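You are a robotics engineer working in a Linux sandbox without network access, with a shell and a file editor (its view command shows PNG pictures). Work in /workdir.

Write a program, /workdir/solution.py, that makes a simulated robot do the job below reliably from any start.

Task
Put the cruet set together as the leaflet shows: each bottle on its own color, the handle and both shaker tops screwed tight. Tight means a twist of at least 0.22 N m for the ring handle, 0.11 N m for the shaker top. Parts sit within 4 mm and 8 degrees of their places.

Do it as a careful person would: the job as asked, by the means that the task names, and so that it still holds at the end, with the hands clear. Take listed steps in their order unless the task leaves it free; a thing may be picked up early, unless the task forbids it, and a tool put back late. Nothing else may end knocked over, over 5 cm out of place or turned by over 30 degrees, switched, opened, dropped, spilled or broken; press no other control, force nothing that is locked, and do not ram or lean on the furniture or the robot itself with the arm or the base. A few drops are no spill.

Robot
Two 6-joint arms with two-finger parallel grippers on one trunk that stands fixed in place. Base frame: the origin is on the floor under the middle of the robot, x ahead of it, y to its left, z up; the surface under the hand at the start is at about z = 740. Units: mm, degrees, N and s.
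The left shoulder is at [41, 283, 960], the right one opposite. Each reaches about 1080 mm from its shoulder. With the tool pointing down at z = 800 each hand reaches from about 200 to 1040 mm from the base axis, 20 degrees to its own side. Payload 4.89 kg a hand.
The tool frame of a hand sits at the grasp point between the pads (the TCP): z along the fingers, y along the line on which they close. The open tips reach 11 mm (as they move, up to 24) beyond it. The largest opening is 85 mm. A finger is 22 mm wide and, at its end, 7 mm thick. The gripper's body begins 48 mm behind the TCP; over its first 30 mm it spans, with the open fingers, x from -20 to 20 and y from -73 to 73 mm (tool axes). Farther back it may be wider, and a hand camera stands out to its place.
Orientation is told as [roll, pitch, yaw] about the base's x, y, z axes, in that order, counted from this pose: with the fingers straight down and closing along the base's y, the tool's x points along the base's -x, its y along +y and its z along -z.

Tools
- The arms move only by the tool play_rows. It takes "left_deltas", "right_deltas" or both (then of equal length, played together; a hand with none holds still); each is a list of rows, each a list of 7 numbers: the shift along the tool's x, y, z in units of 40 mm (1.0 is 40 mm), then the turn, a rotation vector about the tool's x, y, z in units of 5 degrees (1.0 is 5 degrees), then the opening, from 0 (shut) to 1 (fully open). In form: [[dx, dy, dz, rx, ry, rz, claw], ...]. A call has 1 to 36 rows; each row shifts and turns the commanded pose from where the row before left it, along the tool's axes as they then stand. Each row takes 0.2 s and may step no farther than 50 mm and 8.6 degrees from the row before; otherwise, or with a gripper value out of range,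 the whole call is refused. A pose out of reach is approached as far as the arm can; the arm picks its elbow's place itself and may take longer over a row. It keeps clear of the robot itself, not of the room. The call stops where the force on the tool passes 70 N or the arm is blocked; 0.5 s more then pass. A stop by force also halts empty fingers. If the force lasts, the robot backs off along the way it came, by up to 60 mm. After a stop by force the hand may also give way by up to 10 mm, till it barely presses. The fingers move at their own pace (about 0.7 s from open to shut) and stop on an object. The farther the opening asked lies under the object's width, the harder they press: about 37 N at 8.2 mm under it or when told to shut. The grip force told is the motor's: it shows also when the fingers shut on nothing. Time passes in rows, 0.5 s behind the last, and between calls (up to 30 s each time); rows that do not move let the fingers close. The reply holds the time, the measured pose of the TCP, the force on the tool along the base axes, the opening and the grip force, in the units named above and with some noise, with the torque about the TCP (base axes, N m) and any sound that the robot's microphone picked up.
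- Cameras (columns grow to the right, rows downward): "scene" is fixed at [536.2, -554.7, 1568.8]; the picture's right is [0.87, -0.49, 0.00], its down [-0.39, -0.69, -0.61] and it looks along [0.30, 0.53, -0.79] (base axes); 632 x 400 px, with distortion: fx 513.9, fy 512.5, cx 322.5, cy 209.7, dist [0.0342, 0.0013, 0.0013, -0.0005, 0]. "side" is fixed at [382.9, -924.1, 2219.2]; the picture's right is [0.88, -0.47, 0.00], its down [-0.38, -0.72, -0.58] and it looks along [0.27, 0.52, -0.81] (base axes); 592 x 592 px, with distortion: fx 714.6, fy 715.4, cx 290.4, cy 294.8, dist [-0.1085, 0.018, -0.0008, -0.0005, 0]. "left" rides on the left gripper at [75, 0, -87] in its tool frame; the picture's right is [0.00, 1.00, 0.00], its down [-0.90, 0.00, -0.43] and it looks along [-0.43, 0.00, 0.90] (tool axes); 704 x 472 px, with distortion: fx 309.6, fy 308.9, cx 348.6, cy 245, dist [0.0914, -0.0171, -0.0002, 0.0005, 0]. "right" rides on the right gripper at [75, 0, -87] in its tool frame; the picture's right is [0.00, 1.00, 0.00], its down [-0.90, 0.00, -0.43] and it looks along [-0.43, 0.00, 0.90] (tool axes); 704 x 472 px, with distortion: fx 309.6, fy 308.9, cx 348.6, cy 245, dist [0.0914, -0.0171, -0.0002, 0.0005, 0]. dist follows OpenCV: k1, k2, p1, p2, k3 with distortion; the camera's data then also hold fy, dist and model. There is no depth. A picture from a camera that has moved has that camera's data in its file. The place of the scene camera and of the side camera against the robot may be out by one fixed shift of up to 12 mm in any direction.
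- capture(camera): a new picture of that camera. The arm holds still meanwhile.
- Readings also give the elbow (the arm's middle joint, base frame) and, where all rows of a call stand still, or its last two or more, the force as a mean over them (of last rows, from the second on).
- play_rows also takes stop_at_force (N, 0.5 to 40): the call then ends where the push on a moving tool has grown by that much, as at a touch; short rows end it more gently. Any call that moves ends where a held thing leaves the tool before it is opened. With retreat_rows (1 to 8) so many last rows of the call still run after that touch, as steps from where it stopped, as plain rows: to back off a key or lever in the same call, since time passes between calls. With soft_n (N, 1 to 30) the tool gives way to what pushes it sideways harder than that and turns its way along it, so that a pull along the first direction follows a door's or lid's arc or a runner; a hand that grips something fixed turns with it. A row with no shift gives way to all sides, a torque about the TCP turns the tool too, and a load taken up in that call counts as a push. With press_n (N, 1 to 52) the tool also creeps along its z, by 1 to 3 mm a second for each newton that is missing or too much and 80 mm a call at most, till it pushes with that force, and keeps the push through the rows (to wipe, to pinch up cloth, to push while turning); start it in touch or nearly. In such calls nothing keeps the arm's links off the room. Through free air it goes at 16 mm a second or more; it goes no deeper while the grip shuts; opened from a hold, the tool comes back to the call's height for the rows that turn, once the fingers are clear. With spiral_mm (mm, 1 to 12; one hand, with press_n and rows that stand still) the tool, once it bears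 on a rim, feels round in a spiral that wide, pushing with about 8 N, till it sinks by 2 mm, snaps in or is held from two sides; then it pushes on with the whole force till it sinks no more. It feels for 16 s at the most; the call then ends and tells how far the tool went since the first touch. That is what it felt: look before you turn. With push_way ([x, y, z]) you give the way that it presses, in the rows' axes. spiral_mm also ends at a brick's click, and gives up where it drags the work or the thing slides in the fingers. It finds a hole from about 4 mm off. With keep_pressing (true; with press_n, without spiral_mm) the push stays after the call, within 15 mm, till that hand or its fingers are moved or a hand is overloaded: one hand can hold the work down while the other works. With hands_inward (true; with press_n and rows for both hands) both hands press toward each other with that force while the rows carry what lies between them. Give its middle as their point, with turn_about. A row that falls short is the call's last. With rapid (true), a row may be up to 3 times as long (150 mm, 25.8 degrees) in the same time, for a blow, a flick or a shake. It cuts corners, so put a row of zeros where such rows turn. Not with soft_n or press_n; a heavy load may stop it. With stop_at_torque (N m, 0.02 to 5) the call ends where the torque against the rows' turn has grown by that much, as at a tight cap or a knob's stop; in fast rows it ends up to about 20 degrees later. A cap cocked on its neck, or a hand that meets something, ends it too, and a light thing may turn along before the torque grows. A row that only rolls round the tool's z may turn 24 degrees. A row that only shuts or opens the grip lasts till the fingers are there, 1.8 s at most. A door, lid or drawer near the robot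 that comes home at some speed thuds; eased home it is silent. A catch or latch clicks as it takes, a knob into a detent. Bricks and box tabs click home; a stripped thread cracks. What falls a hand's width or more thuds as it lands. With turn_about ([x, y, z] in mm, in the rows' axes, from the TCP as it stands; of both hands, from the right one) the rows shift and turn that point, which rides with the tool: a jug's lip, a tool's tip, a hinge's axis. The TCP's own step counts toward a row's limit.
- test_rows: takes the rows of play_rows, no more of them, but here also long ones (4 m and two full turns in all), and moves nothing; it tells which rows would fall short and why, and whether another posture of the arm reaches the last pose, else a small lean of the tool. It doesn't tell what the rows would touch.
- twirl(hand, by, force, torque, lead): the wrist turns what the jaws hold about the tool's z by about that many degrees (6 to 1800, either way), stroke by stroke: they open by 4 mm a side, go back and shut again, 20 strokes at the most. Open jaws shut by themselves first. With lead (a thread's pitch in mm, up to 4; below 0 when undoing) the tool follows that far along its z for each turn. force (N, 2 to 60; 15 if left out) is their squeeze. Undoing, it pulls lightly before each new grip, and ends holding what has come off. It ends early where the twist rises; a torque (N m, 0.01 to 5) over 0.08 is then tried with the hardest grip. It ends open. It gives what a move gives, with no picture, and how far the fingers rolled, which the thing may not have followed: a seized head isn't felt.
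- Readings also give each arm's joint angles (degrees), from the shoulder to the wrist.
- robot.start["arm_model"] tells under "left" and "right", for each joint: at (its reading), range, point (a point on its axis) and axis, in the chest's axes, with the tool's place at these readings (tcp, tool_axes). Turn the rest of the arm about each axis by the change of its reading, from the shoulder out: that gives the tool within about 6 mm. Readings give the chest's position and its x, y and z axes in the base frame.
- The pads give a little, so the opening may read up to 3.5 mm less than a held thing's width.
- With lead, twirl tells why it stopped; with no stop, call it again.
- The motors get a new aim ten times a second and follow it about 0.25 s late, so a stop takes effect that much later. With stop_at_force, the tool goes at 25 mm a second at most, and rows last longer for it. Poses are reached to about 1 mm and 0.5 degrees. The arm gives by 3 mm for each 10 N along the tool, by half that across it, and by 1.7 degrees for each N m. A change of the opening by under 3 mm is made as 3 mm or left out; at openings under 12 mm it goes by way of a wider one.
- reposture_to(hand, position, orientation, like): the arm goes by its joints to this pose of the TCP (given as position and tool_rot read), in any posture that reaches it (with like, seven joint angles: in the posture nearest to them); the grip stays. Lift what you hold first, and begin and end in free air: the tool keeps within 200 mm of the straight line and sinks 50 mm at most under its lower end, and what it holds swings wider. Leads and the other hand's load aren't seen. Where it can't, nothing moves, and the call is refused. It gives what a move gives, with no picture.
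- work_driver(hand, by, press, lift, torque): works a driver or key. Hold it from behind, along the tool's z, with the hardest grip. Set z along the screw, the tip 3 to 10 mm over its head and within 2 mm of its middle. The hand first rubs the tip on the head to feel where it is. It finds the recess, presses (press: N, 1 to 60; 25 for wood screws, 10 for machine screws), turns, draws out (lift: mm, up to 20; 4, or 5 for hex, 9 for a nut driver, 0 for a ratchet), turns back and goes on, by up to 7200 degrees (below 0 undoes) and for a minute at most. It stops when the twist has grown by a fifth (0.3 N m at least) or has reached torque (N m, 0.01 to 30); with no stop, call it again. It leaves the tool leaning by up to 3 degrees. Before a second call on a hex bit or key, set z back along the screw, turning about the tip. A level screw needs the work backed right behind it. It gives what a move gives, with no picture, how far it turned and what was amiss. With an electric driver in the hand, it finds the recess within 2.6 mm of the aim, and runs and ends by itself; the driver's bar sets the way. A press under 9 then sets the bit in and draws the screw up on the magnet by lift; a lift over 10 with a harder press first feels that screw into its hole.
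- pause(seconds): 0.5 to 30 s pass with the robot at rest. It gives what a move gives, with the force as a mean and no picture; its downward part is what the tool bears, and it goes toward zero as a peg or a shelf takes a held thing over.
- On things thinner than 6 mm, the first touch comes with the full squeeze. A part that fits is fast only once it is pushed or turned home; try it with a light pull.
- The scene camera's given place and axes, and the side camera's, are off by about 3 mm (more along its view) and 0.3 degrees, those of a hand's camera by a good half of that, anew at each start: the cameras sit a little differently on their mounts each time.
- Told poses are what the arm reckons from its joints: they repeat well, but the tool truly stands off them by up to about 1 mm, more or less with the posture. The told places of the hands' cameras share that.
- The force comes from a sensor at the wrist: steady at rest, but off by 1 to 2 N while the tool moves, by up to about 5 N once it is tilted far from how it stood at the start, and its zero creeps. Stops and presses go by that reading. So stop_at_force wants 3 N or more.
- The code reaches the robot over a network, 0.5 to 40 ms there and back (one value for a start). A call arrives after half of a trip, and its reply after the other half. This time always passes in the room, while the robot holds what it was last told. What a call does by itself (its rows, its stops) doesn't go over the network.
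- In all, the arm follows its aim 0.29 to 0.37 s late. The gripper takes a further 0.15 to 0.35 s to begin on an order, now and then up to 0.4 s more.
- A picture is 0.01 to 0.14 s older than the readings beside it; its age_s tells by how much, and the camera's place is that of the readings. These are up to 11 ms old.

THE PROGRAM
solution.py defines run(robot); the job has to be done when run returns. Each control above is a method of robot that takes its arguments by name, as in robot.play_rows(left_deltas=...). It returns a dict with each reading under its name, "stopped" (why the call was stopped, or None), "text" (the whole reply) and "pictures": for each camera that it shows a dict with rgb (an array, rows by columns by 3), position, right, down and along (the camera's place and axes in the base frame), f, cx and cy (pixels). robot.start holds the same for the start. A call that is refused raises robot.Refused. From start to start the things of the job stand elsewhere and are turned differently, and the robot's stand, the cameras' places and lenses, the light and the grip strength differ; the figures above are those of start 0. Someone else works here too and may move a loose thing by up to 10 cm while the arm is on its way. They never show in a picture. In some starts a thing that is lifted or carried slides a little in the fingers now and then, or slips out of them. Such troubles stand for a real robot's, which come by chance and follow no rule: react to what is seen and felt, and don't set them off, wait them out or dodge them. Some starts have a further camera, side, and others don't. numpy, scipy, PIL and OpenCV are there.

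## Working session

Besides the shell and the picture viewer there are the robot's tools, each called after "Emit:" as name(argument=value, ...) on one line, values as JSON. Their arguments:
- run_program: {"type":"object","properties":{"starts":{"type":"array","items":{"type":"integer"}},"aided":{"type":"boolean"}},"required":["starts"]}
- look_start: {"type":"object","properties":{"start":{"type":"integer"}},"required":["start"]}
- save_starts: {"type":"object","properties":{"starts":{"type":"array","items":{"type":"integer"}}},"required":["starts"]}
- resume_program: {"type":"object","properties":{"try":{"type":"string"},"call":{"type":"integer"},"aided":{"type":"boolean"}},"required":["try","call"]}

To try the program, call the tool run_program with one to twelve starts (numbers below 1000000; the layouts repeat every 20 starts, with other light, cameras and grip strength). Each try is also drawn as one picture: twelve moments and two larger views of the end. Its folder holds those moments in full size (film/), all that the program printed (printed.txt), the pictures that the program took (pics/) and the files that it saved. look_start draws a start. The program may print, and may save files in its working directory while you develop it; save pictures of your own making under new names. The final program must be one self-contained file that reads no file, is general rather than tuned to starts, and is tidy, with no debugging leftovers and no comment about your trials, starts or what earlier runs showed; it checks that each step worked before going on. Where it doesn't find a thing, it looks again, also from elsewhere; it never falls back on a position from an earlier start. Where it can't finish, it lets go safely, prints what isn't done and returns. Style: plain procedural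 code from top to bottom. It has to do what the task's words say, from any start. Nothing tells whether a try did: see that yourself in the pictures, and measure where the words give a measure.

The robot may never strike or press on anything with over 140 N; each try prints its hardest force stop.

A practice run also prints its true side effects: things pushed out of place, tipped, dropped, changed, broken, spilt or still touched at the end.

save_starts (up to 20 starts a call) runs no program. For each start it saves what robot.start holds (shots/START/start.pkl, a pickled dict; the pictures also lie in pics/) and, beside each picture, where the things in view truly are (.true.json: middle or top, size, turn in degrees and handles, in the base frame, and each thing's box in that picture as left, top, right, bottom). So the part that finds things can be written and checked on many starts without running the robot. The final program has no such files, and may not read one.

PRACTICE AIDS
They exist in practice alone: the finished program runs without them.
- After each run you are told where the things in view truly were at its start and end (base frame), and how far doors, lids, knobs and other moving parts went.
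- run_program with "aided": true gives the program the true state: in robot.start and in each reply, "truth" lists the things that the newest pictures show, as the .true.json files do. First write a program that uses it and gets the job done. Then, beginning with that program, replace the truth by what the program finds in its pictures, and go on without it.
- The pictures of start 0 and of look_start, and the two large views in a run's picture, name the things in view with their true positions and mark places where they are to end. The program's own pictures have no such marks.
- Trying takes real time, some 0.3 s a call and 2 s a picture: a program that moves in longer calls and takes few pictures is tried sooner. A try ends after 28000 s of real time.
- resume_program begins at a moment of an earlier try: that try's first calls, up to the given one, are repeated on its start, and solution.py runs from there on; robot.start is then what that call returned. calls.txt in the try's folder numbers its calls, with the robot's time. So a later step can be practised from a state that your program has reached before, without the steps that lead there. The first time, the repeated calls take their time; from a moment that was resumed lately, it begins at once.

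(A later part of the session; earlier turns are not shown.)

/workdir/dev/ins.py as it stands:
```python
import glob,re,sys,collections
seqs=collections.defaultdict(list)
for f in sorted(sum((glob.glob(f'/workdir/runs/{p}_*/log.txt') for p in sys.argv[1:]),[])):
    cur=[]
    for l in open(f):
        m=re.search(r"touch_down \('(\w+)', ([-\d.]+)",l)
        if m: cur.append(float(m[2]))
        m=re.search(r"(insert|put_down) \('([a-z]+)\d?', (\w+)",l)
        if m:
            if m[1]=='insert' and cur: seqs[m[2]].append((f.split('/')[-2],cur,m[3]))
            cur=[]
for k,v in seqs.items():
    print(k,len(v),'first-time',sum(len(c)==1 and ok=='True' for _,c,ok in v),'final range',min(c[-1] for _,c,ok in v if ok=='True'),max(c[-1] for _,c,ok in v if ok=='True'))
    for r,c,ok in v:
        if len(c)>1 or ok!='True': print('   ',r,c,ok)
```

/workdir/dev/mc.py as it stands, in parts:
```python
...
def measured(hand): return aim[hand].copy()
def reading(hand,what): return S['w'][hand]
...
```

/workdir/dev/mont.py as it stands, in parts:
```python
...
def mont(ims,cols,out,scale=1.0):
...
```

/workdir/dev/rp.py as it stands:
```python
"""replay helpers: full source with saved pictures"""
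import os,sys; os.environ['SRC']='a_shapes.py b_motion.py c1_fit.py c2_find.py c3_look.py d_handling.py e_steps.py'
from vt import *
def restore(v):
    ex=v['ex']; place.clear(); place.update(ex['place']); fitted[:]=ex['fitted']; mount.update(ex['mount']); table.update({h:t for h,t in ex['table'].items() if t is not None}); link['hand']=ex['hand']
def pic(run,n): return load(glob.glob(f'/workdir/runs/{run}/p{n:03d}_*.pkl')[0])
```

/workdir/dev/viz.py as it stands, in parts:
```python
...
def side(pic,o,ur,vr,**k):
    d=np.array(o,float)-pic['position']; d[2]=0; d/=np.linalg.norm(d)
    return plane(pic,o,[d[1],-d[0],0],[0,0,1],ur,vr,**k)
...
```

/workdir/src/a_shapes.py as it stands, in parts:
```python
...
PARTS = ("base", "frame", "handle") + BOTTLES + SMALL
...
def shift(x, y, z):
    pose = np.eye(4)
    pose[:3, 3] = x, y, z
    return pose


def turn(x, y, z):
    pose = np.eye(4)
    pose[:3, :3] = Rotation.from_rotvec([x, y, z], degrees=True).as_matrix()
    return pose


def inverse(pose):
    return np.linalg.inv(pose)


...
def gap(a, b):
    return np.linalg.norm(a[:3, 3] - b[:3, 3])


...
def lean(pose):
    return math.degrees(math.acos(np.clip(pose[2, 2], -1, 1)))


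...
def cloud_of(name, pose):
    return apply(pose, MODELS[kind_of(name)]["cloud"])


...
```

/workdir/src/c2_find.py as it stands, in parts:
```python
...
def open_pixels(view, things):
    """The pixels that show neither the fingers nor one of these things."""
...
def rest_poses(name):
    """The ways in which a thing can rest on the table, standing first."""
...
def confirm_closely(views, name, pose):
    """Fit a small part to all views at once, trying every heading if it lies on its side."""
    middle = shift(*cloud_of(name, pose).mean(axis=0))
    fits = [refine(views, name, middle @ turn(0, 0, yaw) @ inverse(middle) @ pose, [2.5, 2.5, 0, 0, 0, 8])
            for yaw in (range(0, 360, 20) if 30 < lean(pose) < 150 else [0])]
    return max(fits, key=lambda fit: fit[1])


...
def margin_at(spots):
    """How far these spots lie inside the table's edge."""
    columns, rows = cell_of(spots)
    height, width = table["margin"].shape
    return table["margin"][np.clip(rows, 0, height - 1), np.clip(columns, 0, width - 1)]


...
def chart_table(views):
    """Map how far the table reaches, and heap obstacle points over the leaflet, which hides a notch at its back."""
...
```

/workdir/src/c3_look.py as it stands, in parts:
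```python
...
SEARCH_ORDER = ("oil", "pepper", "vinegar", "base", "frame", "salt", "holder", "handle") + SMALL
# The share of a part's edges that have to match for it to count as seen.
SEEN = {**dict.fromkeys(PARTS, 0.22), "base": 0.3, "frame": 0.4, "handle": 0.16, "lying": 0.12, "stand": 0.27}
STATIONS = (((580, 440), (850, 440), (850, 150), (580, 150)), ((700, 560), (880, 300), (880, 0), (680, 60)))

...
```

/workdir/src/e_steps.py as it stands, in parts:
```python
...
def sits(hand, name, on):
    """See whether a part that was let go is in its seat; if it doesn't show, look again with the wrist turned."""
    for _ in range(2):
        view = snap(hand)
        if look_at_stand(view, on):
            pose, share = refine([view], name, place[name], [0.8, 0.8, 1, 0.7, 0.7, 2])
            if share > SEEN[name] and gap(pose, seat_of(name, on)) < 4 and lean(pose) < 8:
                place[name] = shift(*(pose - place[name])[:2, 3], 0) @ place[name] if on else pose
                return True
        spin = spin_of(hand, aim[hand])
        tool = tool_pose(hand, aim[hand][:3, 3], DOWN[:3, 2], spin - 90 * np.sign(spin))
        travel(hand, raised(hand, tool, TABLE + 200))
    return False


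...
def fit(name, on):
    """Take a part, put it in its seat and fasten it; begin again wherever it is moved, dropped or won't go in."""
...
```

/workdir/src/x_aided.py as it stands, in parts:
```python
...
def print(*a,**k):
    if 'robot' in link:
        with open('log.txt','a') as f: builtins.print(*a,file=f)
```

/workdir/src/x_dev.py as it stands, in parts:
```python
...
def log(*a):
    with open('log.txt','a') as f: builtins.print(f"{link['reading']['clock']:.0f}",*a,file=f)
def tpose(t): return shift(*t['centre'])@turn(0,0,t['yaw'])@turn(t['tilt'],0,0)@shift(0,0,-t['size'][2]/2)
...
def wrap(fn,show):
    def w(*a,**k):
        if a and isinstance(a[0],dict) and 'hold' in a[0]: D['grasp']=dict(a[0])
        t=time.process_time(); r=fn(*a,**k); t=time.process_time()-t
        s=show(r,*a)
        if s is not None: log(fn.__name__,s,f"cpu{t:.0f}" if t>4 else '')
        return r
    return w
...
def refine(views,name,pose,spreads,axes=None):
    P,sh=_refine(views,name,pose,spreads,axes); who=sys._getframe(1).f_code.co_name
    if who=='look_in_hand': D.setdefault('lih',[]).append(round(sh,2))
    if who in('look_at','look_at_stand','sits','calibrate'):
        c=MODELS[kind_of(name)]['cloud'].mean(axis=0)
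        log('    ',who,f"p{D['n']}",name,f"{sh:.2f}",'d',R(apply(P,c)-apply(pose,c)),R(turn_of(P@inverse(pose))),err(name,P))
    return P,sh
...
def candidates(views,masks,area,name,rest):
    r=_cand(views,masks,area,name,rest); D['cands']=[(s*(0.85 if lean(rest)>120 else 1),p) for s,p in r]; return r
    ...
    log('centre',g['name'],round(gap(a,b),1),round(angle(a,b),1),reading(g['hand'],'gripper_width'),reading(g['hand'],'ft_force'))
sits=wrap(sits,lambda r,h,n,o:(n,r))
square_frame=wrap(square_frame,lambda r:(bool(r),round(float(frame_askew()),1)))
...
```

```bash
cd /workdir; grep -n "stopper" runs/028_start113/log.txt | head -60; python3 dev/ins.py 021 022 024 025 026 028 2>/dev/null | sed -n '/^stopper/,$p' | head -60
```

```text
11:30 locate stopper1 [867.0, 328.0, 740.0] err[2.2, -0.3, 0.5] lean 0/0 0:0.67*0.50 0:0.64*0.44 
12:30 locate stopper2 [962.0, 269.0, 740.0] err[2.2, -0.8, 0.5] lean 0/0 0:0.64*0.44 0:0.38*0.05 
179:982      look_at p58 stopper1 0.55 d [-2.1, -0.3, 0.0] [0.0, 0.0, -0.0] err[0.1, -0.6, 0.5] lean 0/0
180:994 pick_up ('stopper1', 'left', True, 'tilt', 0, 'cost', 6.4, 'w', 20.7) 
181:1000      look_in_hand p59 stopper1 0.38 d [-0.1, 0.6, -2.0] [-0.3, -0.2, -0.0] err[-0.1, -2.0, -0.9] lean 0/1 [np.float64(0.38), np.float64(0.38), np.float64(0.14), np.float64(0.14)]
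185:1005 touch_down ('stopper1', 12.3, [-0.2, -0.7, 1.8]) 
186:1005 insert ('stopper1', True) 
191:1020      sits p60 stopper1 0.20 d [-0.1, 0.3, -0.1] [-0.0, 0.0, 0.0] cerr[-23.2, 114.8, 108.7] lean 0/87
195:1024      sits p61 stopper1 0.17 d [-0.1, -0.1, -0.0] [0.0, 0.1, -0.0] cerr[-23.3, 113.8, 108.7] lean 0/87
196:1028 sits ('stopper1', False) 
197:1028 lose ('stopper1', [662.0, -16.0, 838.0]) 
198:1048 locate stopper1 [669.0, -142.0, 749.0] cerr[1.2, -0.5, 0.1] lean 87/87 87:0.43*0.39 87:0.35*0.38 87:0.46*0.17 
199:1071 locate stopper1 [669.0, -142.0, 749.0] cerr[0.8, -0.6, 0.1] lean 87/87 87:0.45*0.43 87:0.38*0.43 87:0.37*0.43 
200:1071 plan_fitting ('stopper1', 'none') 
201:1090      look_at p68 stopper1 0.59 d [-0.1, -0.1, 0.0] [0.0, -0.0, -0.1] cerr[0.7, -0.7, 0.1] lean 87/87
202:1102 pick_up ('stopper1', 'right', True, 'tilt', 1, 'cost', 5.8, 'w', 20.7) 
203:1105      look_in_hand p69 stopper1 0.38 d [-0.9, 0.5, 0.1] [-0.1, -0.1, -0.0] cerr[0.3, 0.2, -0.1] lean 87/87 [np.float64(0.38), np.float64(0.24), np.float64(0.12), np.float64(0.09)]
204:1110 touch_down ('stopper1', 0.4, [0.0, 0.6, 1.1]) 
205:1113 put_down ('stopper1', True, [550.0, -100.0, 749.0], 87) 
206:1113 set_out ('stopper1', True) cpu12
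207:1113 plan_fitting ('stopper1', 'none') 
208:1117      look_at p70 stopper1 0.07 d [1.1, 3.9, 0.0] [-0.0, 0.0, -2.0] cerr[-5.1, -10.3, 0.1] lean 87/87
209:1117 lose ('stopper1', [550.0, -100.0, 749.0]) 
210:1117 pick_up ('stopper1', 'right', False, 'tilt', 39, 'cost', 15.7, 'w', 41.2) 
211:1117 set_out ('stopper1', True) 
212:1131 locate stopper1 [557.0, -87.0, 749.0] cerr[0.9, -0.4, 0.1] lean 87/87 87:0.41*0.40 87:0.34*0.39 87:0.32*0.38 
213:1153 locate stopper1 [557.0, -87.0, 749.0] cerr[0.9, -0.5, 0.1] lean 87/87 87:0.41*0.39 87:0.35*0.39 87:0.33*0.36 
214:1153 plan_fitting ('stopper1', 'none') 
215:1164      look_at p77 stopper1 0.42 d [0.6, 0.1, 0.0] [0.0, 0.0, -0.8] cerr[1.5, -0.4, 0.1] lean 87/87
216:1176 pick_up ('stopper1', 'right', True, 'tilt', 39, 'cost', 15.7, 'w', 21.3) 
217:1182      look_in_hand p78 stopper1 0.27 d [0.1, -0.1, -1.4] [-0.0, -0.2, 0.0] err[-0.4, 0.5, -0.3] lean 0/3 [np.float64(0.27), np.float64(0.26), np.float64(0.13), np.float64(0.11)]
218:1187 touch_down ('stopper1', -0.2, [0.2, 0.0, 0.6]) 
219:1189 put_down ('stopper1', True, [550.0, -100.0, 740.0], 0) 
220:1189 set_out ('stopper1', True) 
221:1193      look_at p79 stopper1 0.61 d [-0.7, -2.1, 0.0] [0.0, 0.0, -0.0] err[0.3, -0.1, -0.5] lean 0/0
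222:1205 pick_up ('stopper1', 'right', True, 'tilt', 0, 'cost', 5.5, 'w', 20.7) 
223:1209      look_in_hand p80 stopper1 0.42 d [0.2, -0.0, -0.5] [0.6, -0.3, -0.0] err[0.3, 0.2, 0.1] lean 1/1 [np.float64(0.4), np.float64(0.42), np.float64(0.23), np.float64(0.12)]
227:1214 touch_down ('stopper1', 10.2, [0.3, 0.3, -1.5]) 
228:1214 insert ('stopper1', True) 
232:1230      sits p81 stopper1 0.48 d [0.4, 0.0, 0.1] [0.0, 0.0, -0.0] err[0.4, -0.8, 0.8] lean 0/0
233:1230 sits ('stopper1', True) 
234:1230 plan_fitting ('stopper2', 'none') 
235:1239      look_at p82 stopper2 0.44 d [-2.2, -0.7, 0.0] [0.0, 0.0, 0.0] err[0.0, -1.5, 0.5] lean 0/0
236:1251 pick_up ('stopper2', 'left', True, 'tilt', 8, 'cost', 9.5, 'w', 20.7) 
237:1255      look_in_hand p83 stopper2 0.41 d [0.4, -0.1, 0.2] [-0.0, -0.7, 0.0] err[0.6, -1.0, 0.0] lean 1/0 [np.float64(0.39), np.float64(0.41), np.float64(0.16), np.float64(0.13)]
238:1260 touch_down ('stopper2', -0.3, [-0.5, -0.6, 1.2]) 
239:1263 put_down ('stopper2', True, [770.0, 300.0, 740.0], 0) 
240:1263 set_out ('stopper2', True) 
241:1265      look_at p84 stopper2 0.61 d [0.1, -0.1, 0.0] [0.0, 0.0, -0.0] err[0.1, -1.1, -0.5] lean 0/0
242:1278 pick_up ('stopper2', 'left', True, 'tilt', 0, 'cost', 5.7, 'w', 20.7) 
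243:1283      look_in_hand p85 stopper2 0.43 d [0.4, -0.1, -0.1] [-0.2, -0.8, -0.0] err[0.4, -0.9, 0.2] lean 1/0 [np.float64(0.43), np.float64(0.43), np.float64(0.22), np.float64(0.16)]
247:1289 touch_down ('stopper2', 11.6, [0.3, -0.9, -1.0]) 
248:1289 insert ('stopper2', True) 
252:1304      sits p86 stopper2 0.54 d [0.3, -0.1, 0.2] [0.0, -0.0, -0.0] err[-1.0, 0.1, 0.2] lean 0/0
253:1304 sits ('stopper2', True) 
254:1308 END ['frame', 'handle', 'pepper', 'salt', 'vinegar', 'oil', 'top1', 'top2', 'stopper1', 'stopper2']
stopper 53 first-time 47 final range 7.1 12.3
    024_start42 [12.6, 11.7] True
    024_start52 [12.4, 10.0] True
    026_start63 [12.7, 12.0] True
    026_start72 [13.2, 10.5] True
    026_start75 [12.8, 10.8] True
    026_start78 [12.7, 11.1] True
```

```bash
cd /workdir; grep -h " sits p" runs/0{21,22,24,25,26,28,29,30,31,32,33}_*/log.txt 2>/dev/null | awk '{n=$4; sub(/[12]$/,"",n); print n, $5}' | sort | awk '{a[$1]=a[$1]" "$2} END{for(k in a) print k": "a[k]}' | cut -c1-330
```

```text
oil:  0.46 0.48 0.50 0.51 0.52 0.54 0.54 0.54 0.54 0.55 0.56 0.56 0.58 0.59 0.60 0.62 0.62 0.62 0.63 0.64 0.64 0.67 0.70 0.73 0.74 0.76
vinegar:  0.47 0.51 0.54 0.55 0.57 0.58 0.59 0.60 0.60 0.61 0.61 0.61 0.62 0.63 0.63 0.63 0.63 0.64 0.65 0.66 0.69 0.69 0.70 0.70 0.70 0.75
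stopper:  0.17 0.20 0.34 0.41 0.43 0.44 0.44 0.46 0.46 0.46 0.47 0.47 0.48 0.48 0.49 0.49 0.49 0.49 0.49 0.50 0.50 0.50 0.51 0.51 0.51 0.51 0.52 0.52 0.52 0.52 0.53 0.53 0.53 0.53 0.53 0.53 0.54 0.54 0.54 0.55 0.56 0.56 0.56 0.57 0.57 0.57 0.58 0.59 0.59 0.59 0.60 0.60 0.60 0.67
frame:  0.41 0.43 0.48 0.49 0.50 0.51 0.52 0.52 0.52 0.55 0.55 0.56 0.56 0.57 0.57 0.57 0.58 0.58 0.59 0.60 0.60 0.60 0.60 0.62 0.63 0.63
salt:  0.23 0.29 0.34 0.36 0.44 0.46 0.46 0.46 0.49 0.49 0.50 0.51 0.51 0.52 0.54 0.55 0.56 0.57 0.57 0.57 0.58 0.59 0.59 0.60 0.62 0.63 0.64
top:  0.34 0.35 0.37 0.37 0.37 0.38 0.39 0.40 0.41 0.41 0.42 0.42 0.42 0.42 0.44 0.44 0.45 0.45 0.45 0.46 0.47 0.48 0.49 0.49 0.49 0.50 0.51 0.51 0.51 0.52 0.53 0.53 0.54 0.56 0.57 0.58 0.58 0.59 0.59 0.59 0.60 0.60 0.61 0.61 0.61 0.64 0.64 0.64 0.65 0.66 0.66 0.69
pepper:  0.40 0.45 0.47 0.47 0.47 0.47 0.47 0.48 0.49 0.49 0.51 0.52 0.52 0.52 0.52 0.53 0.53 0.54 0.54 0.54 0.54 0.55 0.56 0.57 0.60 0.63 0.63 0.64
handle:  0.30 0.30 0.31 0.31 0.32 0.33 0.33 0.34 0.34 0.35 0.35 0.36 0.36 0.37 0.37 0.37 0.37 0.39 0.39 0.41 0.41 0.41 0.42 0.43 0.43 0.44 0.45 0.47
```

```bash
cd /workdir; ls runs/028_start113 | head -5; ls runs/028_start113 | tail -8; sed -n 179,196p runs/028_start113/log.txt; grep -n "100[0-9]\.\|101[0-9]\." runs/028_start113/calls.txt | cut -c1-260 | head -30
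```

```text
calls.txt
film
film.png
log.txt
p001_survey.pkl
p082_look_at.pkl
p083_put_down.pkl
p084_look_at.pkl
p085_take_aim.pkl
p086_sits.pkl
pics
printed.txt
solution.py
982      look_at p58 stopper1 0.55 d [-2.1, -0.3, 0.0] [0.0, 0.0, -0.0] err[0.1, -0.6, 0.5] lean 0/0
994 pick_up ('stopper1', 'left', True, 'tilt', 0, 'cost', 6.4, 'w', 20.7) 
1000      look_in_hand p59 stopper1 0.38 d [-0.1, 0.6, -2.0] [-0.3, -0.2, -0.0] err[-0.1, -2.0, -0.9] lean 0/1 [np.float64(0.38), np.float64(0.38), np.float64(0.14), np.float64(0.14)]
1000      look_at_stand p59 frame 0.61 d [-0.3, 0.3, 0.3] [-0.0, 0.0, 0.1] err[-0.9, -0.5, 0.7] lean 0/0
1000      look_at_stand p59 base 0.75 d [-0.1, 0.0, 0.0] [-0.0, 0.0, -0.0] err[-0.5, -0.8, 0.1] lean 0/0
1000      look_at_stand p59 oil 0.60 d [0.3, 0.2, 0.0] [0.0, -0.0, 0.5] err[-0.1, -0.7, 0.3] lean 0/0
1005 touch_down ('stopper1', 12.3, [-0.2, -0.7, 1.8]) 
1005 insert ('stopper1', True) 
1008   !! left None ['heard: thud'] [662.3, -15.5, 899.0] 29.7
1020      look_at_stand p60 frame 0.59 d [0.2, 0.0, 0.0] [0.0, -0.0, 0.0] err[-0.6, -0.5, 0.7] lean 0/0
1020      look_at_stand p60 base 0.77 d [-0.1, -0.0, 0.0] [0.0, 0.0, -0.0] err[-0.4, -0.7, 0.1] lean 0/0
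1020      look_at_stand p60 oil 0.55 d [-0.0, -0.2, 0.0] [-0.0, -0.0, -0.0] err[0.2, -0.9, 0.3] lean 0/0
1020      sits p60 stopper1 0.20 d [-0.1, 0.3, -0.1] [-0.0, 0.0, 0.0] cerr[-23.2, 114.8, 108.7] lean 0/87
1024      look_at_stand p61 frame 0.56 d [-0.1, -0.6, -0.1] [-0.0, -0.0, -0.1] err[-0.7, -1.0, 0.6] lean 0/0
1024      look_at_stand p61 base 0.50 d [0.1, 0.3, 0.0] [-0.0, -0.0, 0.0] err[-0.3, -1.0, 0.0] lean 0/0
1024      look_at_stand p61 oil 0.50 d [0.0, 0.2, -0.0] [0.0, 0.0, 0.0] err[0.0, -1.2, 0.2] lean 0/0
1024      sits p61 stopper1 0.17 d [-0.1, -0.1, -0.0] [0.0, 0.1, -0.0] cerr[-23.3, 113.8, 108.7] lean 0/87
1028 sits ('stopper1', False) 
640:640 1000.1 s play_rows
641:641 1000.1 s capture
642:642 1001.6 s play_rows
643:643 1002.4 s play_rows
644:644 1003.2 s play_rows
645:645 1004.0 s play_rows
646:646 1005.4 s play_rows
647:647 1007.2 s play_rows
648:648 1008.4 s play_rows
649:649 1009.4 s play_rows
650:650 1010.8 s play_rows
651:651 1015.2 s play_rows
652:652 1016.1 s play_rows
653:653 1017.5 s play_rows
654:654 1019.1 s play_rows
655:655 1019.9 s play_rows
656:656 1019.9 s capture
```

```bash
cd /workdir; python3 - <<'EOF'
import re
def sub(path, old, new):
    s=open(path).read(); assert s.count(old)==1,(path,old,s.count(old)); open(path,'w').write(s.replace(old,new))
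sub('src/c2_find.py','''    """Fit a small part to all views at once, trying every heading if it lies on its side."""
    middle = shift(*cloud_of(name, pose).mean(axis=0))
    fits = [refine(views, name, middle @ turn(0, 0, yaw) @ inverse(middle) @ pose, [2.5, 2.5, 0, 0, 0, 8])
            for yaw in (range(0, 360, 20) if 30 < lean(pose) < 150 else [0])]
''','''    """Fit a small part to all views at once. On its side it may head any way, and the handle's ring may be propped."""
    middle = shift(*cloud_of(name, pose).mean(axis=0))
    fits = [refine(views, name, middle @ turn(0, 0, yaw) @ inverse(middle) @ pose, [2.5, 2.5, 0, 0, 0, 8])
            for yaw in (range(0, 360, 20) if 30 < lean(pose) < 150 else [0])]
    if name == "handle" and lean(pose) > 30:
        propped = max(fits, key=lambda fit: fit[1])[0] @ turn(-8, 0, 0)
        fits += [refine(views, name, propped @ turn(0, 0, roll), [2, 2, 2, 5, 5, 5]) for roll in range(-75, 76, 30)]
''')
sub('src/c3_look.py','''# The share of a part's edges that have to match for it to count as seen.
SEEN = {**dict.fromkeys(PARTS, 0.22), "base": 0.3, "frame": 0.4, "handle": 0.16, "lying": 0.12, "stand": 0.27}
''','''# The share of a part's edges that have to match for it to count as seen: on the table, and in its seat.
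SEEN = {**dict.fromkeys(PARTS, 0.22), "base": 0.3, "frame": 0.4, "handle": 0.16, "lying": 0.12, "stand": 0.27}
SEEN_SEATED = {**dict.fromkeys(PARTS, 0.27), "handle": 0.18, "salt": 0.18}
''')
sub('src/e_steps.py','if share > SEEN[name] and gap(pose, seat_of','if share > SEEN_SEATED[name] and gap(pose, seat_of')
sub('src/x_dev.py','''sits=wrap(''','''_move=move
def move(hand,*goals,**o):
    r=_move(hand,*goals,**o)
    if o.get('stop_at_force')==14: log('start14',round(float(measured(hand)[2,3]-goals[0][2,3]-6),1),reading(hand,'ft_force'))
    return r
sits=wrap(''')
EOF
cd dev; export OMP_NUM_THREADS=1; python3 mkres.py 028_start117 21 2 3; cd ..; dev/build.sh x_dev.py x_resume.py; python3 dev/lint.py | tail -5
```

```text
1617 ../solution.py
unused []
long [1506, 1517, 1524, 1530, 1546, 1550, 1551, 1566, 1568, 1580, 1584, 1588, 1603, 1606]
```

Emit:
resume_program(try="027_start117", call=246, aided=true)

```text
start 117: the program ran to its end; ended at 669 s after 151 calls; force stops 0; side effects: none; picture: runs/034_start117/film.png
truly, at the start (base frame, mm): cruet stand base middle [833.0, 105.0, 782.0], turned -90.0 degrees; bottle frame middle [719.0, 291.0, 750.0], turned 68.0 degrees; oil cruet middle [724.0, -228.0, 790.0], turned -31.0 degrees; cruet stopper middle [918.0, 416.0, 760.0], turned 166.0 degrees; vinegar cruet middle [670.0, 77.0, 790.0], turned -34.0 degrees; cruet stopper middle [795.0, 541.0, 760.0], turned 158.0 degrees; salt shaker middle [806.0, -51.0, 779.0], turned -103.0 degrees; pepper shaker middle [936.0, -43.0, 779.0], turned -126.0 degrees; ring handle middle [895.0, 307.0, 749.0], turned 142.0 degrees; shaker top middle [823.0, -204.0, 751.0], turned 54.0 degrees; shaker top middle [664.0, -34.0, 751.0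], turned -156.0 degrees; stopper holder middle [820.0, 450.0, 751.0], turned -90.0 degrees
truly, at the end (base frame, mm): cruet stand base middle [571.0, -160.0, 782.0], turned -135.0 degrees; bottle frame middle [571.0, -160.0, 801.0], turned 44.0 degrees; oil cruet middle [724.0, -228.0, 790.0], turned -31.0 degrees; cruet stopper middle [918.0, 416.0, 760.0], turned 166.0 degrees; vinegar cruet middle [670.0, 77.0, 790.0], turned -34.0 degrees; cruet stopper middle [795.0, 541.0, 760.0], turned 158.0 degrees; salt shaker middle [806.0, -51.0, 779.0], turned -103.0 degrees; pepper shaker middle [936.0, -43.0, 779.0], turned -126.0 degrees; ring handle middle [624.0, -483.0, 749.0], turned 15.0 degrees; shaker top middle [823.0, -204.0, 751.0], turned 54.0 degrees; shaker top middle [664.0, -34.0, 751.0], turned -156.0 degrees
failed handle
```

```bash
cd /workdir; cut -c1-220 runs/034_start117/log.txt; cat runs/034_start117/printed.txt
```

```text
372      look_at_stand p1 frame 0.49 d [-0.8, 1.1, 0.1] [0.0, 0.0, 3.2] err[-0.6, 0.0, -0.3] lean 0/0
372      look_at_stand p1 base 0.40 d [0.0, -0.1, 0.0] [0.0, 0.0, -3.3] err[-0.6, -0.1, 0.2] lean 0/0
372 seen True 3.651319570995412
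372 lose ('handle', [570.0, -160.0, 740.0]) 
381      look_at_stand p2 frame 0.56 d [0.2, -0.7, -0.0] [0.0, 0.0, -0.2] err[-0.5, -0.7, -0.3] lean 0/0
381      look_at_stand p2 base 0.51 d [0.3, 0.5, 0.0] [0.0, 0.0, 0.3] err[-0.1, -0.3, 0.2] lean 0/0
393 take_hold (True, 'askew', 3.4) 
398      look_at_stand p3 frame 0.62 d [0.5, 0.4, -0.4] [0.0, 0.0, -3.2] err[0.0, -0.3, -0.7] lean 0/0
398      look_at_stand p3 base 0.48 d [-0.2, -0.0, 0.0] [0.0, 0.0, 3.2] err[0.2, -0.0, -0.2] lean 0/0
398 square_frame (True, 0.2) 
414 locate handle None  97:0.36*0.28 0:0.39*0.14 97:0.25*0.13 
414 locate handle [455.0, -202.0, 752.0] cerr[-0.2, -0.6, -1.2] lean 89/87 97:0.36*0.33 97:0.25*0.36 0:0.39*0.13 
438 locate handle [455.0, -202.0, 751.0] cerr[0.3, -0.5, -0.8] lean 88/87 97:0.38*0.34 0:0.40*0.22 0:0.52*0.07 
438 plan_fitting ('handle', 'none') 
450      look_at p10 handle 0.37 d [-0.3, -0.2, 0.0] [0.0, 0.0, 0.3] cerr[0.0, -0.6, -0.8] lean 88/87
462 pick_up ('handle', 'right', True, 'tilt', 15, 'cost', 12.5, 'w', 23.6) 
468      look_in_hand p11 handle 0.08 d [0.0, 0.0, 0.0] [0.0, 0.0, -0.0] cerr[10.7, -22.3, 18.2] lean 96/145 0.08 0
469 touch_down ('handle', 45.1, [-3.2, -0.8, 7.5]) 
473      look_in_hand p12 handle 0.08 d [-0.2, 0.1, -0.0] [-0.0, -0.0, -0.0] cerr[15.8, -29.4, 15.9] lean 96/141 0.08 0
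474 touch_down ('handle', 44.7, [1.2, 1.7, 6.2]) 
477      look_in_hand p13 handle 0.07 d [0.0, 0.0, 0.0] [-0.0, -0.0, 0.0] cerr[24.6, -33.9, 10.4] lean 97/134 0.05 4
479 touch_down ('handle', 34.2, [0.2, -0.7, 1.5]) 
479 lose ('handle', [604.0, -490.0, 806.0]) 
482 put_down ('handle', False, [600.0, -470.0, 754.0], 97) 
482 set_out ('handle', True) cpu6
496 locate handle None  97:0.31*0.16 97:0.31*0.16 97:0.31*0.16 
496 locate handle [571.0, -425.0, 757.0] cerr[-21.5, 31.4, 1.7] lean 99/97 97:0.31*0.15 97:0.31*0.15 97:0.31*0.15 
521 locate handle None  97:0.53*0.14 97:0.32*0.12 0:0.29*0.13 
557 locate oil [723.0, -228.0, 740.0] err[-0.6, 0.2, -0.0] lean 0/0 0:0.46*0.68 
557 locate pepper [936.0, -43.0, 740.0] err[-0.4, -0.1, 0.0] lean 0/0 0:0.36*0.46 90:0.39*0.16 90:0.35*0.14 
557 locate vinegar [669.0, 76.0, 740.0] err[-0.8, -0.6, 0.0] lean 0/0 0:0.34*0.58 90:0.42*0.17 90:0.41*0.17 
557 locate base [571.0, -160.0, 740.0] err[-0.3, -0.0, 0.0] lean 0/0 0:0.63*0.50 
557 locate salt [805.0, -51.0, 740.0] err[-0.9, -0.4, 0.0] lean 0/0 0:0.45*0.47 90:0.35*0.16 90:0.34*0.15 
557 locate holder [819.0, 450.0, 740.0]  0:0.18*0.83 
557 locate handle None  97:0.30*0.18 97:0.31*0.16 97:0.31*0.16 
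557 locate top1 [664.0, -34.0, 740.0] err[-0.3, -0.2, 0.0] lean 0/0 0:0.61*0.66 0:0.59*0.65 90:0.56*0.16 
557 locate top2 [823.0, -204.0, 740.0] err[-0.4, 0.2, 0.0] lean 0/0 0:0.59*0.65 90:0.53*0.10 
557 locate stopper1 [793.0, 540.0, 740.0] err[-2.3, -1.0, 0.5] lean 0/0 0:0.68*0.48 0:0.61*0.43 0:0.56*0.14 
557 locate stopper2 [916.0, 415.0, 740.0] err[-1.7, -0.9, 0.5] lean 0/0 0:0.61*0.43 0:0.56*0.14 87:0.43*0.17 
615 locate oil [723.0, -228.0, 740.0] err[-0.6, 0.2, -0.0] lean 0/0 0:0.45*0.65 90:0.44*0.12 90:0.43*0.07 
615 locate pepper [935.0, -43.0, 740.0] err[-0.8, -0.2, -0.0] lean 0/0 0:0.38*0.45 90:0.37*0.16 90:0.39*0.11 
615 locate vinegar [669.0, 76.0, 740.0] err[-0.8, -0.6, -0.0] lean 0/0 0:0.47*0.52 90:0.44*0.15 90:0.36*0.14 
615 locate base [571.0, -160.0, 740.0] err[-0.4, 0.0, 0.0] lean 0/0 0:0.62*0.48 
615 locate salt [805.0, -51.0, 740.0] err[-0.8, -0.2, 0.0] lean 0/0 0:0.49*0.48 90:0.33*0.23 90:0.33*0.06 
615 locate holder [819.0, 450.0, 740.0]  0:0.28*0.86 
615 locate handle None  97:0.31*0.19 0:0.29*0.19 0:0.30*0.18 
615 locate top1 [823.0, -204.0, 740.0] err[-0.4, 0.2, -0.0] lean 0/0 0:0.59*0.70 0:0.61*0.66 90:0.55*0.25 
615 locate top2 [664.0, -34.0, 740.0] err[-0.2, -0.5, 0.0] lean 0/0 0:0.61*0.66 90:0.55*0.25 90:0.55*0.18 
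615 locate stopper1 [793.0, 540.0, 740.0] err[-1.5, -0.6, 0.5] lean 0/0 0:0.64*0.57 0:0.66*0.41 
615 locate stopper2 [917.0, 415.0, 740.0] err[-1.2, -1.0, 0.5] lean 0/0 0:0.66*0.41 0:0.48*0.17 87:0.42*0.09 
615 locate handle None  97:0.31*0.19 97:0.31*0.17 97:0.31*0.17 
615 locate handle [566.0, -430.0, 756.0] cerr[-23.6, 29.5, 2.9] lean 96/97 97:0.31*0.17 97:0.30*0.17 97:0.31*0.16 cpu6
661 locate handle None  97:0.36*0.16 0:0.34*0.13 97:0.31*0.12 
failed handle
```

View /workdir/runs/034_start117/film.png

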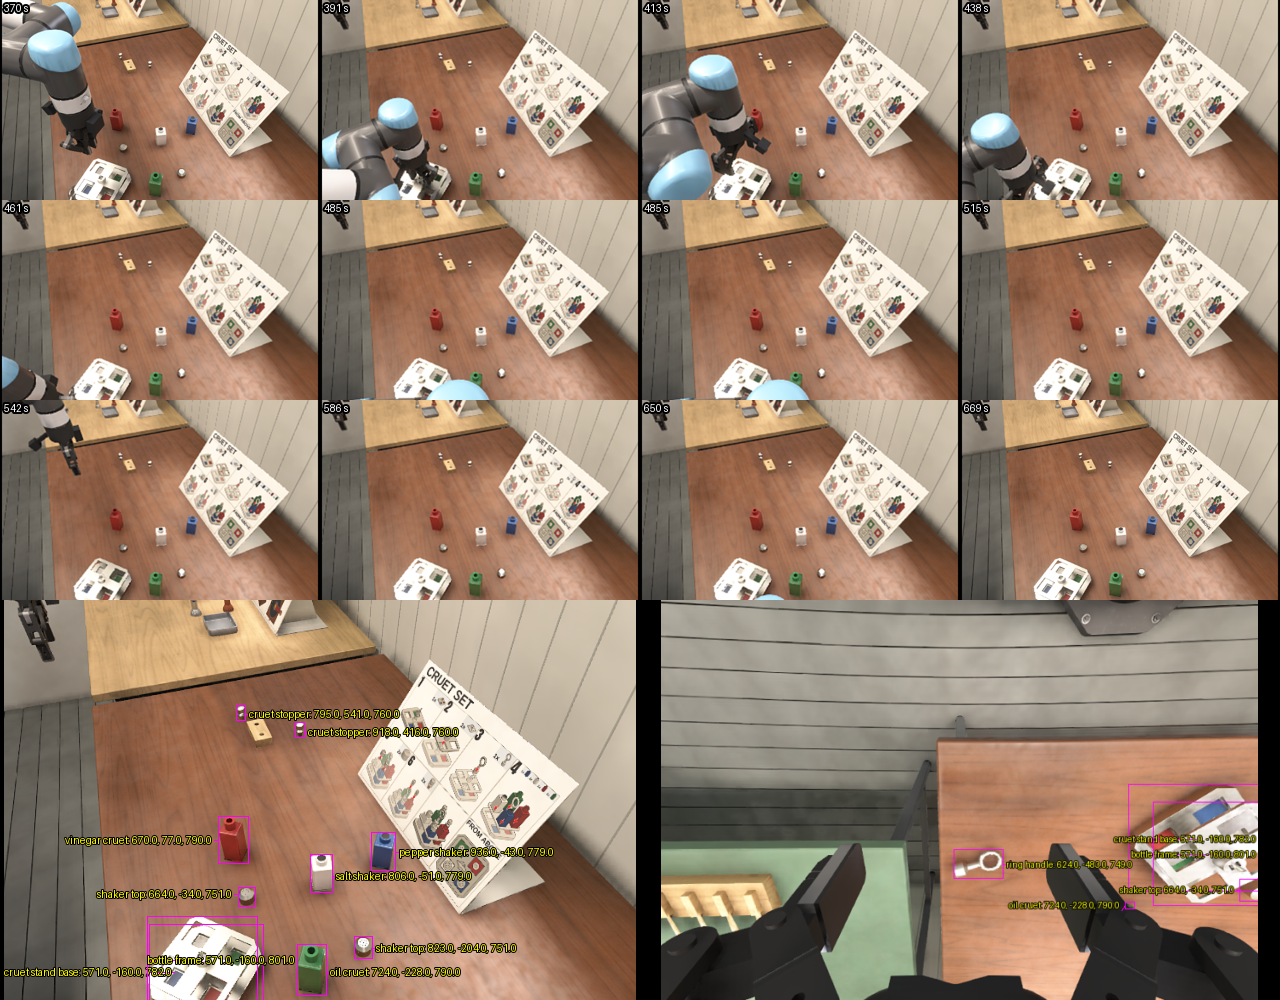

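```bash
cd /workdir; ls runs/034_start117 | grep pkl | tr '\n' ' '; cat dev/vt.py; cat dev/mont.py; cat dev/lean2.py
```

```text
p001_run.pkl p002_square_frame.pkl p003_square_frame.pkl p004_find.pkl p005_find.pkl p006_find.pkl p007_look_closer.pkl p008_look_closer.pkl p009_look_closer.pkl p010_look_at.pkl p011_put_down.pkl p012_put_down.pkl p013_put_down.pkl p014_find.pkl p015_find.pkl p016_find.pkl p017_look_closer.pkl p018_look_closer.pkl p019_look_closer.pkl p020_survey.pkl p021_survey.pkl p022_survey.pkl p023_survey.pkl p024_survey.pkl p025_survey.pkl p026_survey.pkl p027_survey.pkl p028_survey.pkl p029_survey.pkl p030_survey.pkl p031_survey.pkl p032_survey.pkl p033_survey.pkl p034_survey.pkl p035_survey.pkl p036_look_closer.pkl p037_look_closer.pkl p038_look_closer.pkl import sys,glob,pickle,time,os,re
src=''.join(open('/workdir/src/'+f).read() for f in os.environ.get('SRC','a_shapes.py b_motion.py c1_fit.py').split())
exec(compile(src,'src','exec'))
from mont import mont
np.set_printoptions(suppress=True,precision=2,linewidth=200)
NAMES={'cruet stand base':'base','bottle frame':'frame','oil cruet':'oil','vinegar cruet':'vinegar','salt shaker':'salt','pepper shaker':'pepper','ring handle':'handle','shaker top':'top','cruet stopper':'stopper','stopper holder':'holder'}
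def tpose(t):
    T=shift(*t['centre'])@turn(0,0,t['yaw'])@turn(t['tilt'],0,0)@shift(0,0,-t['size'][2]/2)
    if t['tilt']==0 and abs(T[2,3]-740)<1: T[2,3]=740
    return T
def load(f):
    pic,rd,tr,ex=pickle.load(open(f,'rb')); link['reading']=rd
    v=make_view(ex['hand'],pic); v['truth']=tr; v['ex']=ex; v['file']=f
    return v
def settruth(v):
    place.clear()
    for t in v['truth']:
        k=NAMES.get(t['name'])
        if k:
            if k in('top','stopper'): k+='2' if k+'1' in place else '1'
            place[k]=tpose(t)
def files(run,pat): return sorted(glob.glob(f'/workdir/runs/{run}/p*{pat}*.pkl'))
def draw(v,items,sc=5,pad=12,size=None,raw=False):
    cam=camera_of(v); P=np.vstack([project(v,cam,cloud_of(n,T)) for n,T in items])
    lo=np.maximum(P.min(0)-pad,0).astype(int); hi=np.minimum(P.max(0)+pad,[703,471]).astype(int)
    if size: sc=size/max(hi-lo)
    im=np.clip(v['rgb'][lo[1]:hi[1],lo[0]:hi[0],::-1],0,255).astype(np.uint8)
    im=cv2.resize(im,None,fx=sc,fy=sc,interpolation=cv2.INTER_CUBIC)
    if not raw:
      for n,T in items:
        pts,nr,w=outline_of(v,n,T)
        for q in (project(v,cam,apply(T,pts))-lo+.5)*sc-.5: cv2.circle(im,(int(round(q[0]*8)),int(round(q[1]*8))),10,(255,0,255),-1,cv2.LINE_AA,3)
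    return im
def calib(run,hand):
    vs=[v for v in map(load,files(run,'calib')) if v['hand']==hand]
    settruth(vs[-1]); B=place['base']
    mount[hand]=np.eye(4)
    def at(x,v): return B@shift(x[0],x[1],0)@turn(0,0,x[2]), v['told']@shift(*x[3:6])@turn(*x[6:9])
    x,sh=fit_edges(vs,'base',at,[1,1,1,1.5,1.5,2,.25,.25,.25],(2,1,.7,.7))
    mount[hand]=shift(*x[3:6])@turn(*x[6:9])
    return vs,x,sh,at(x,vs[0])[0]
def mounts(run):
    f=f'/tmp/mount_{run}.pkl'
    if os.path.exists(f): mount.update(pickle.load(open(f,'rb'))); return
    for h in HANDS: calib(run,h)
    pickle.dump(dict(mount),open(f,'wb'))
def target(v):
    """name in place (after settruth) of the part that this picture is about, and the expected pose"""
    tag=os.path.basename(v['file'])[:-4].split('_'); nm=tag[2]; settruth(v)
    E=v['tool']@inverse(v['ex']['extra']['hold']) if tag[1]=='held' else v['ex']['place'][nm]
    if tag[1]=='held':
        L=inverse(v['tool'])@E; z=-L[:3,3]@L[:3,2]; L=shift(0,-(L[:3,3]+z*L[:3,2])[1],0)@L; E=v['tool']@L
    c=[n for n in place if kind_of(n)==kind_of(nm)]
    if not c: return None,None
    n=min(c,key=lambda n:gap(place[n],E))
    return (n,E) if gap(place[n],E)<9 else (None,None)
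def fitone(v):
    n,E=target(v)
    if n is None: return None
    tag=os.path.basename(v['file'])[:-4].split('_')[1]; rnd=kind_of(n) in('top','stopper')
    if tag=='held':
        ax=v['tool']@shift(0,0,12)
        T,sh=refine([v],n,E,[1,.5,2.5,.5,2,2 if n=='frame' else 0 if rnd else .5],ax)
    elif tag=='after': E=place[n]; T,sh=refine([v],n,E,[1,1,.5,1,1,0 if rnd else 2])
    else: T,sh=refine([v],n,E,[2,2,0,0,0,0 if rnd else 2])
    return n,E,T,sh
import sys,cv2,numpy as np
def mont(ims,cols,out,scale=1.0):
    ims=[cv2.resize(i,None,fx=scale,fy=scale,interpolation=cv2.INTER_AREA if scale<1 else cv2.INTER_CUBIC) if scale!=1 else i for i in ims]
    h=max(i.shape[0] for i in ims);w=max(i.shape[1] for i in ims)
    rows=(len(ims)+cols-1)//cols
    M=np.zeros((rows*h,cols*w,3),np.uint8)
    for k,i in enumerate(ims):
        if i.ndim==2: i=cv2.cvtColor(i,cv2.COLOR_GRAY2BGR)
        M[k//cols*h:k//cols*h+i.shape[0],k%cols*w:k%cols*w+i.shape[1]]=i
    cv2.imwrite(out,M)
if __name__=='__main__':
    mont([cv2.imread(f) for f in sys.argv[4:]],int(sys.argv[2]),sys.argv[1],float(sys.argv[3]))
from rp import *
views=[load(f) for f in files('033_start117','look_closer')[:3]]; restore(views[0])
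P=shift(451,-201,754); spot=np.array([470.,-163]); area=(spot-75,spot+75); table['margin']=np.full((1,1),100.)
masks=[open_pixels(v,list(place)) for v in views]
score,pose=candidates(views,masks,area,'handle',rest_poses('handle')[1])[0]; ims=[]
for pitch in (0,-10):
    for roll_ in (0,-15,15):
        Q,sh=confirm_closely(views,'handle',pose@turn(pitch,0,0)@turn(0,0,roll_)); print(pitch,roll_,round(sh,2),(Q@shift(0,0,41.5))[:3,3],lean(Q))
        if roll_==0: ims+=[draw(v,[('handle',Q)],size=330,pad=20) for v in views]
mont(ims,3,'/workdir/m1.png')
Q,sh=confirm_closely(views,'handle',pose)
for roll_ in range(-75,76,30):
    S,s2=refine(views,'handle',Q@turn(-8,0,0)@turn(0,0,roll_),[2,2,2,5,5,5]); print('roll',roll_,round(s2,2),(S@shift(0,0,41.5))[:3,3],round(lean(S)),S[2,0])
```

```bash
cd /workdir/dev; export OMP_NUM_THREADS=1; cat > e34.py <<'EOF'
from rp import *
run='034_start117'
ims=[cv2.cvtColor(np.clip(pic(run,n)['rgb'],0,255).astype(np.uint8),cv2.COLOR_RGB2BGR) for n in (10,11,14,17,18,19)]
mont(ims,3,'/workdir/m1.png',0.6)
vs=[pic(run,n) for n in range(20,28)]; restore(pic(run,14)); 
for v in vs: pass
chart_table(vs)
print('margin',margin_at(np.array([624.,-483])),margin_at(np.array([620.,-515])),margin_at(np.array([600.,-470])))
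for ns in ((14,15,16),(17,18,19)):
    views=[pic(run,n) for n in ns]; restore(views[0])
    t=[t for v in views for t in v['truth'] if t['name']=='ring handle'][0]; T=tpose(t); print(t['centre'],t['yaw'],t['tilt'],T[:3,3])
    spot=np.array([604.,-490]); area=(spot-270,spot+270)
    masks=[open_pixels(v,list(place)) for v in views]
    for s,p in candidates(views,masks,area,'handle',rest_poses('handle')[1]): print(round(s,2),p[:3,3],(p@shift(0,0,41))[:3,3],margin_at(p[:2,3]))
    print('true share',refine(views,'handle',T,[2,2,0,0,0,5])[1])
EOF
python3 e34.py
```

```text
margin 69.0 36.0 81.0
[624.0, -483.0, 749.0] 15.0 97 [ 613.21 -442.73  754.12]
0.31 [ 586.  -412.   753.9] [ 607.56 -446.51  748.9 ] 129.0
0.31 [ 628.  -403.   753.9] [ 622.34 -443.3   748.9 ] 147.0
0.31 [ 568.  -499.   753.9] [ 601.74 -476.24  748.9 ] 51.0
0.31 [ 586.  -517.   753.9] [ 607.56 -482.49  748.9 ] 33.0
true share 0.0802502381788799
[624.0, -483.0, 749.0] 15.0 97 [ 613.21 -442.73  754.12]
0.32 [ 586.  -412.   753.9] [ 607.56 -446.51  748.9 ] 129.0
0.32 [ 616.  -403.   753.9] [ 618.84 -443.6   748.9 ] 147.0
0.31 [ 568.  -499.   753.9] [ 601.74 -476.24  748.9 ] 51.0
0.31 [ 679.  -445.   753.9] [ 640.3  -457.58  748.9 ] 105.0
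true share 0.06401822127221071
```

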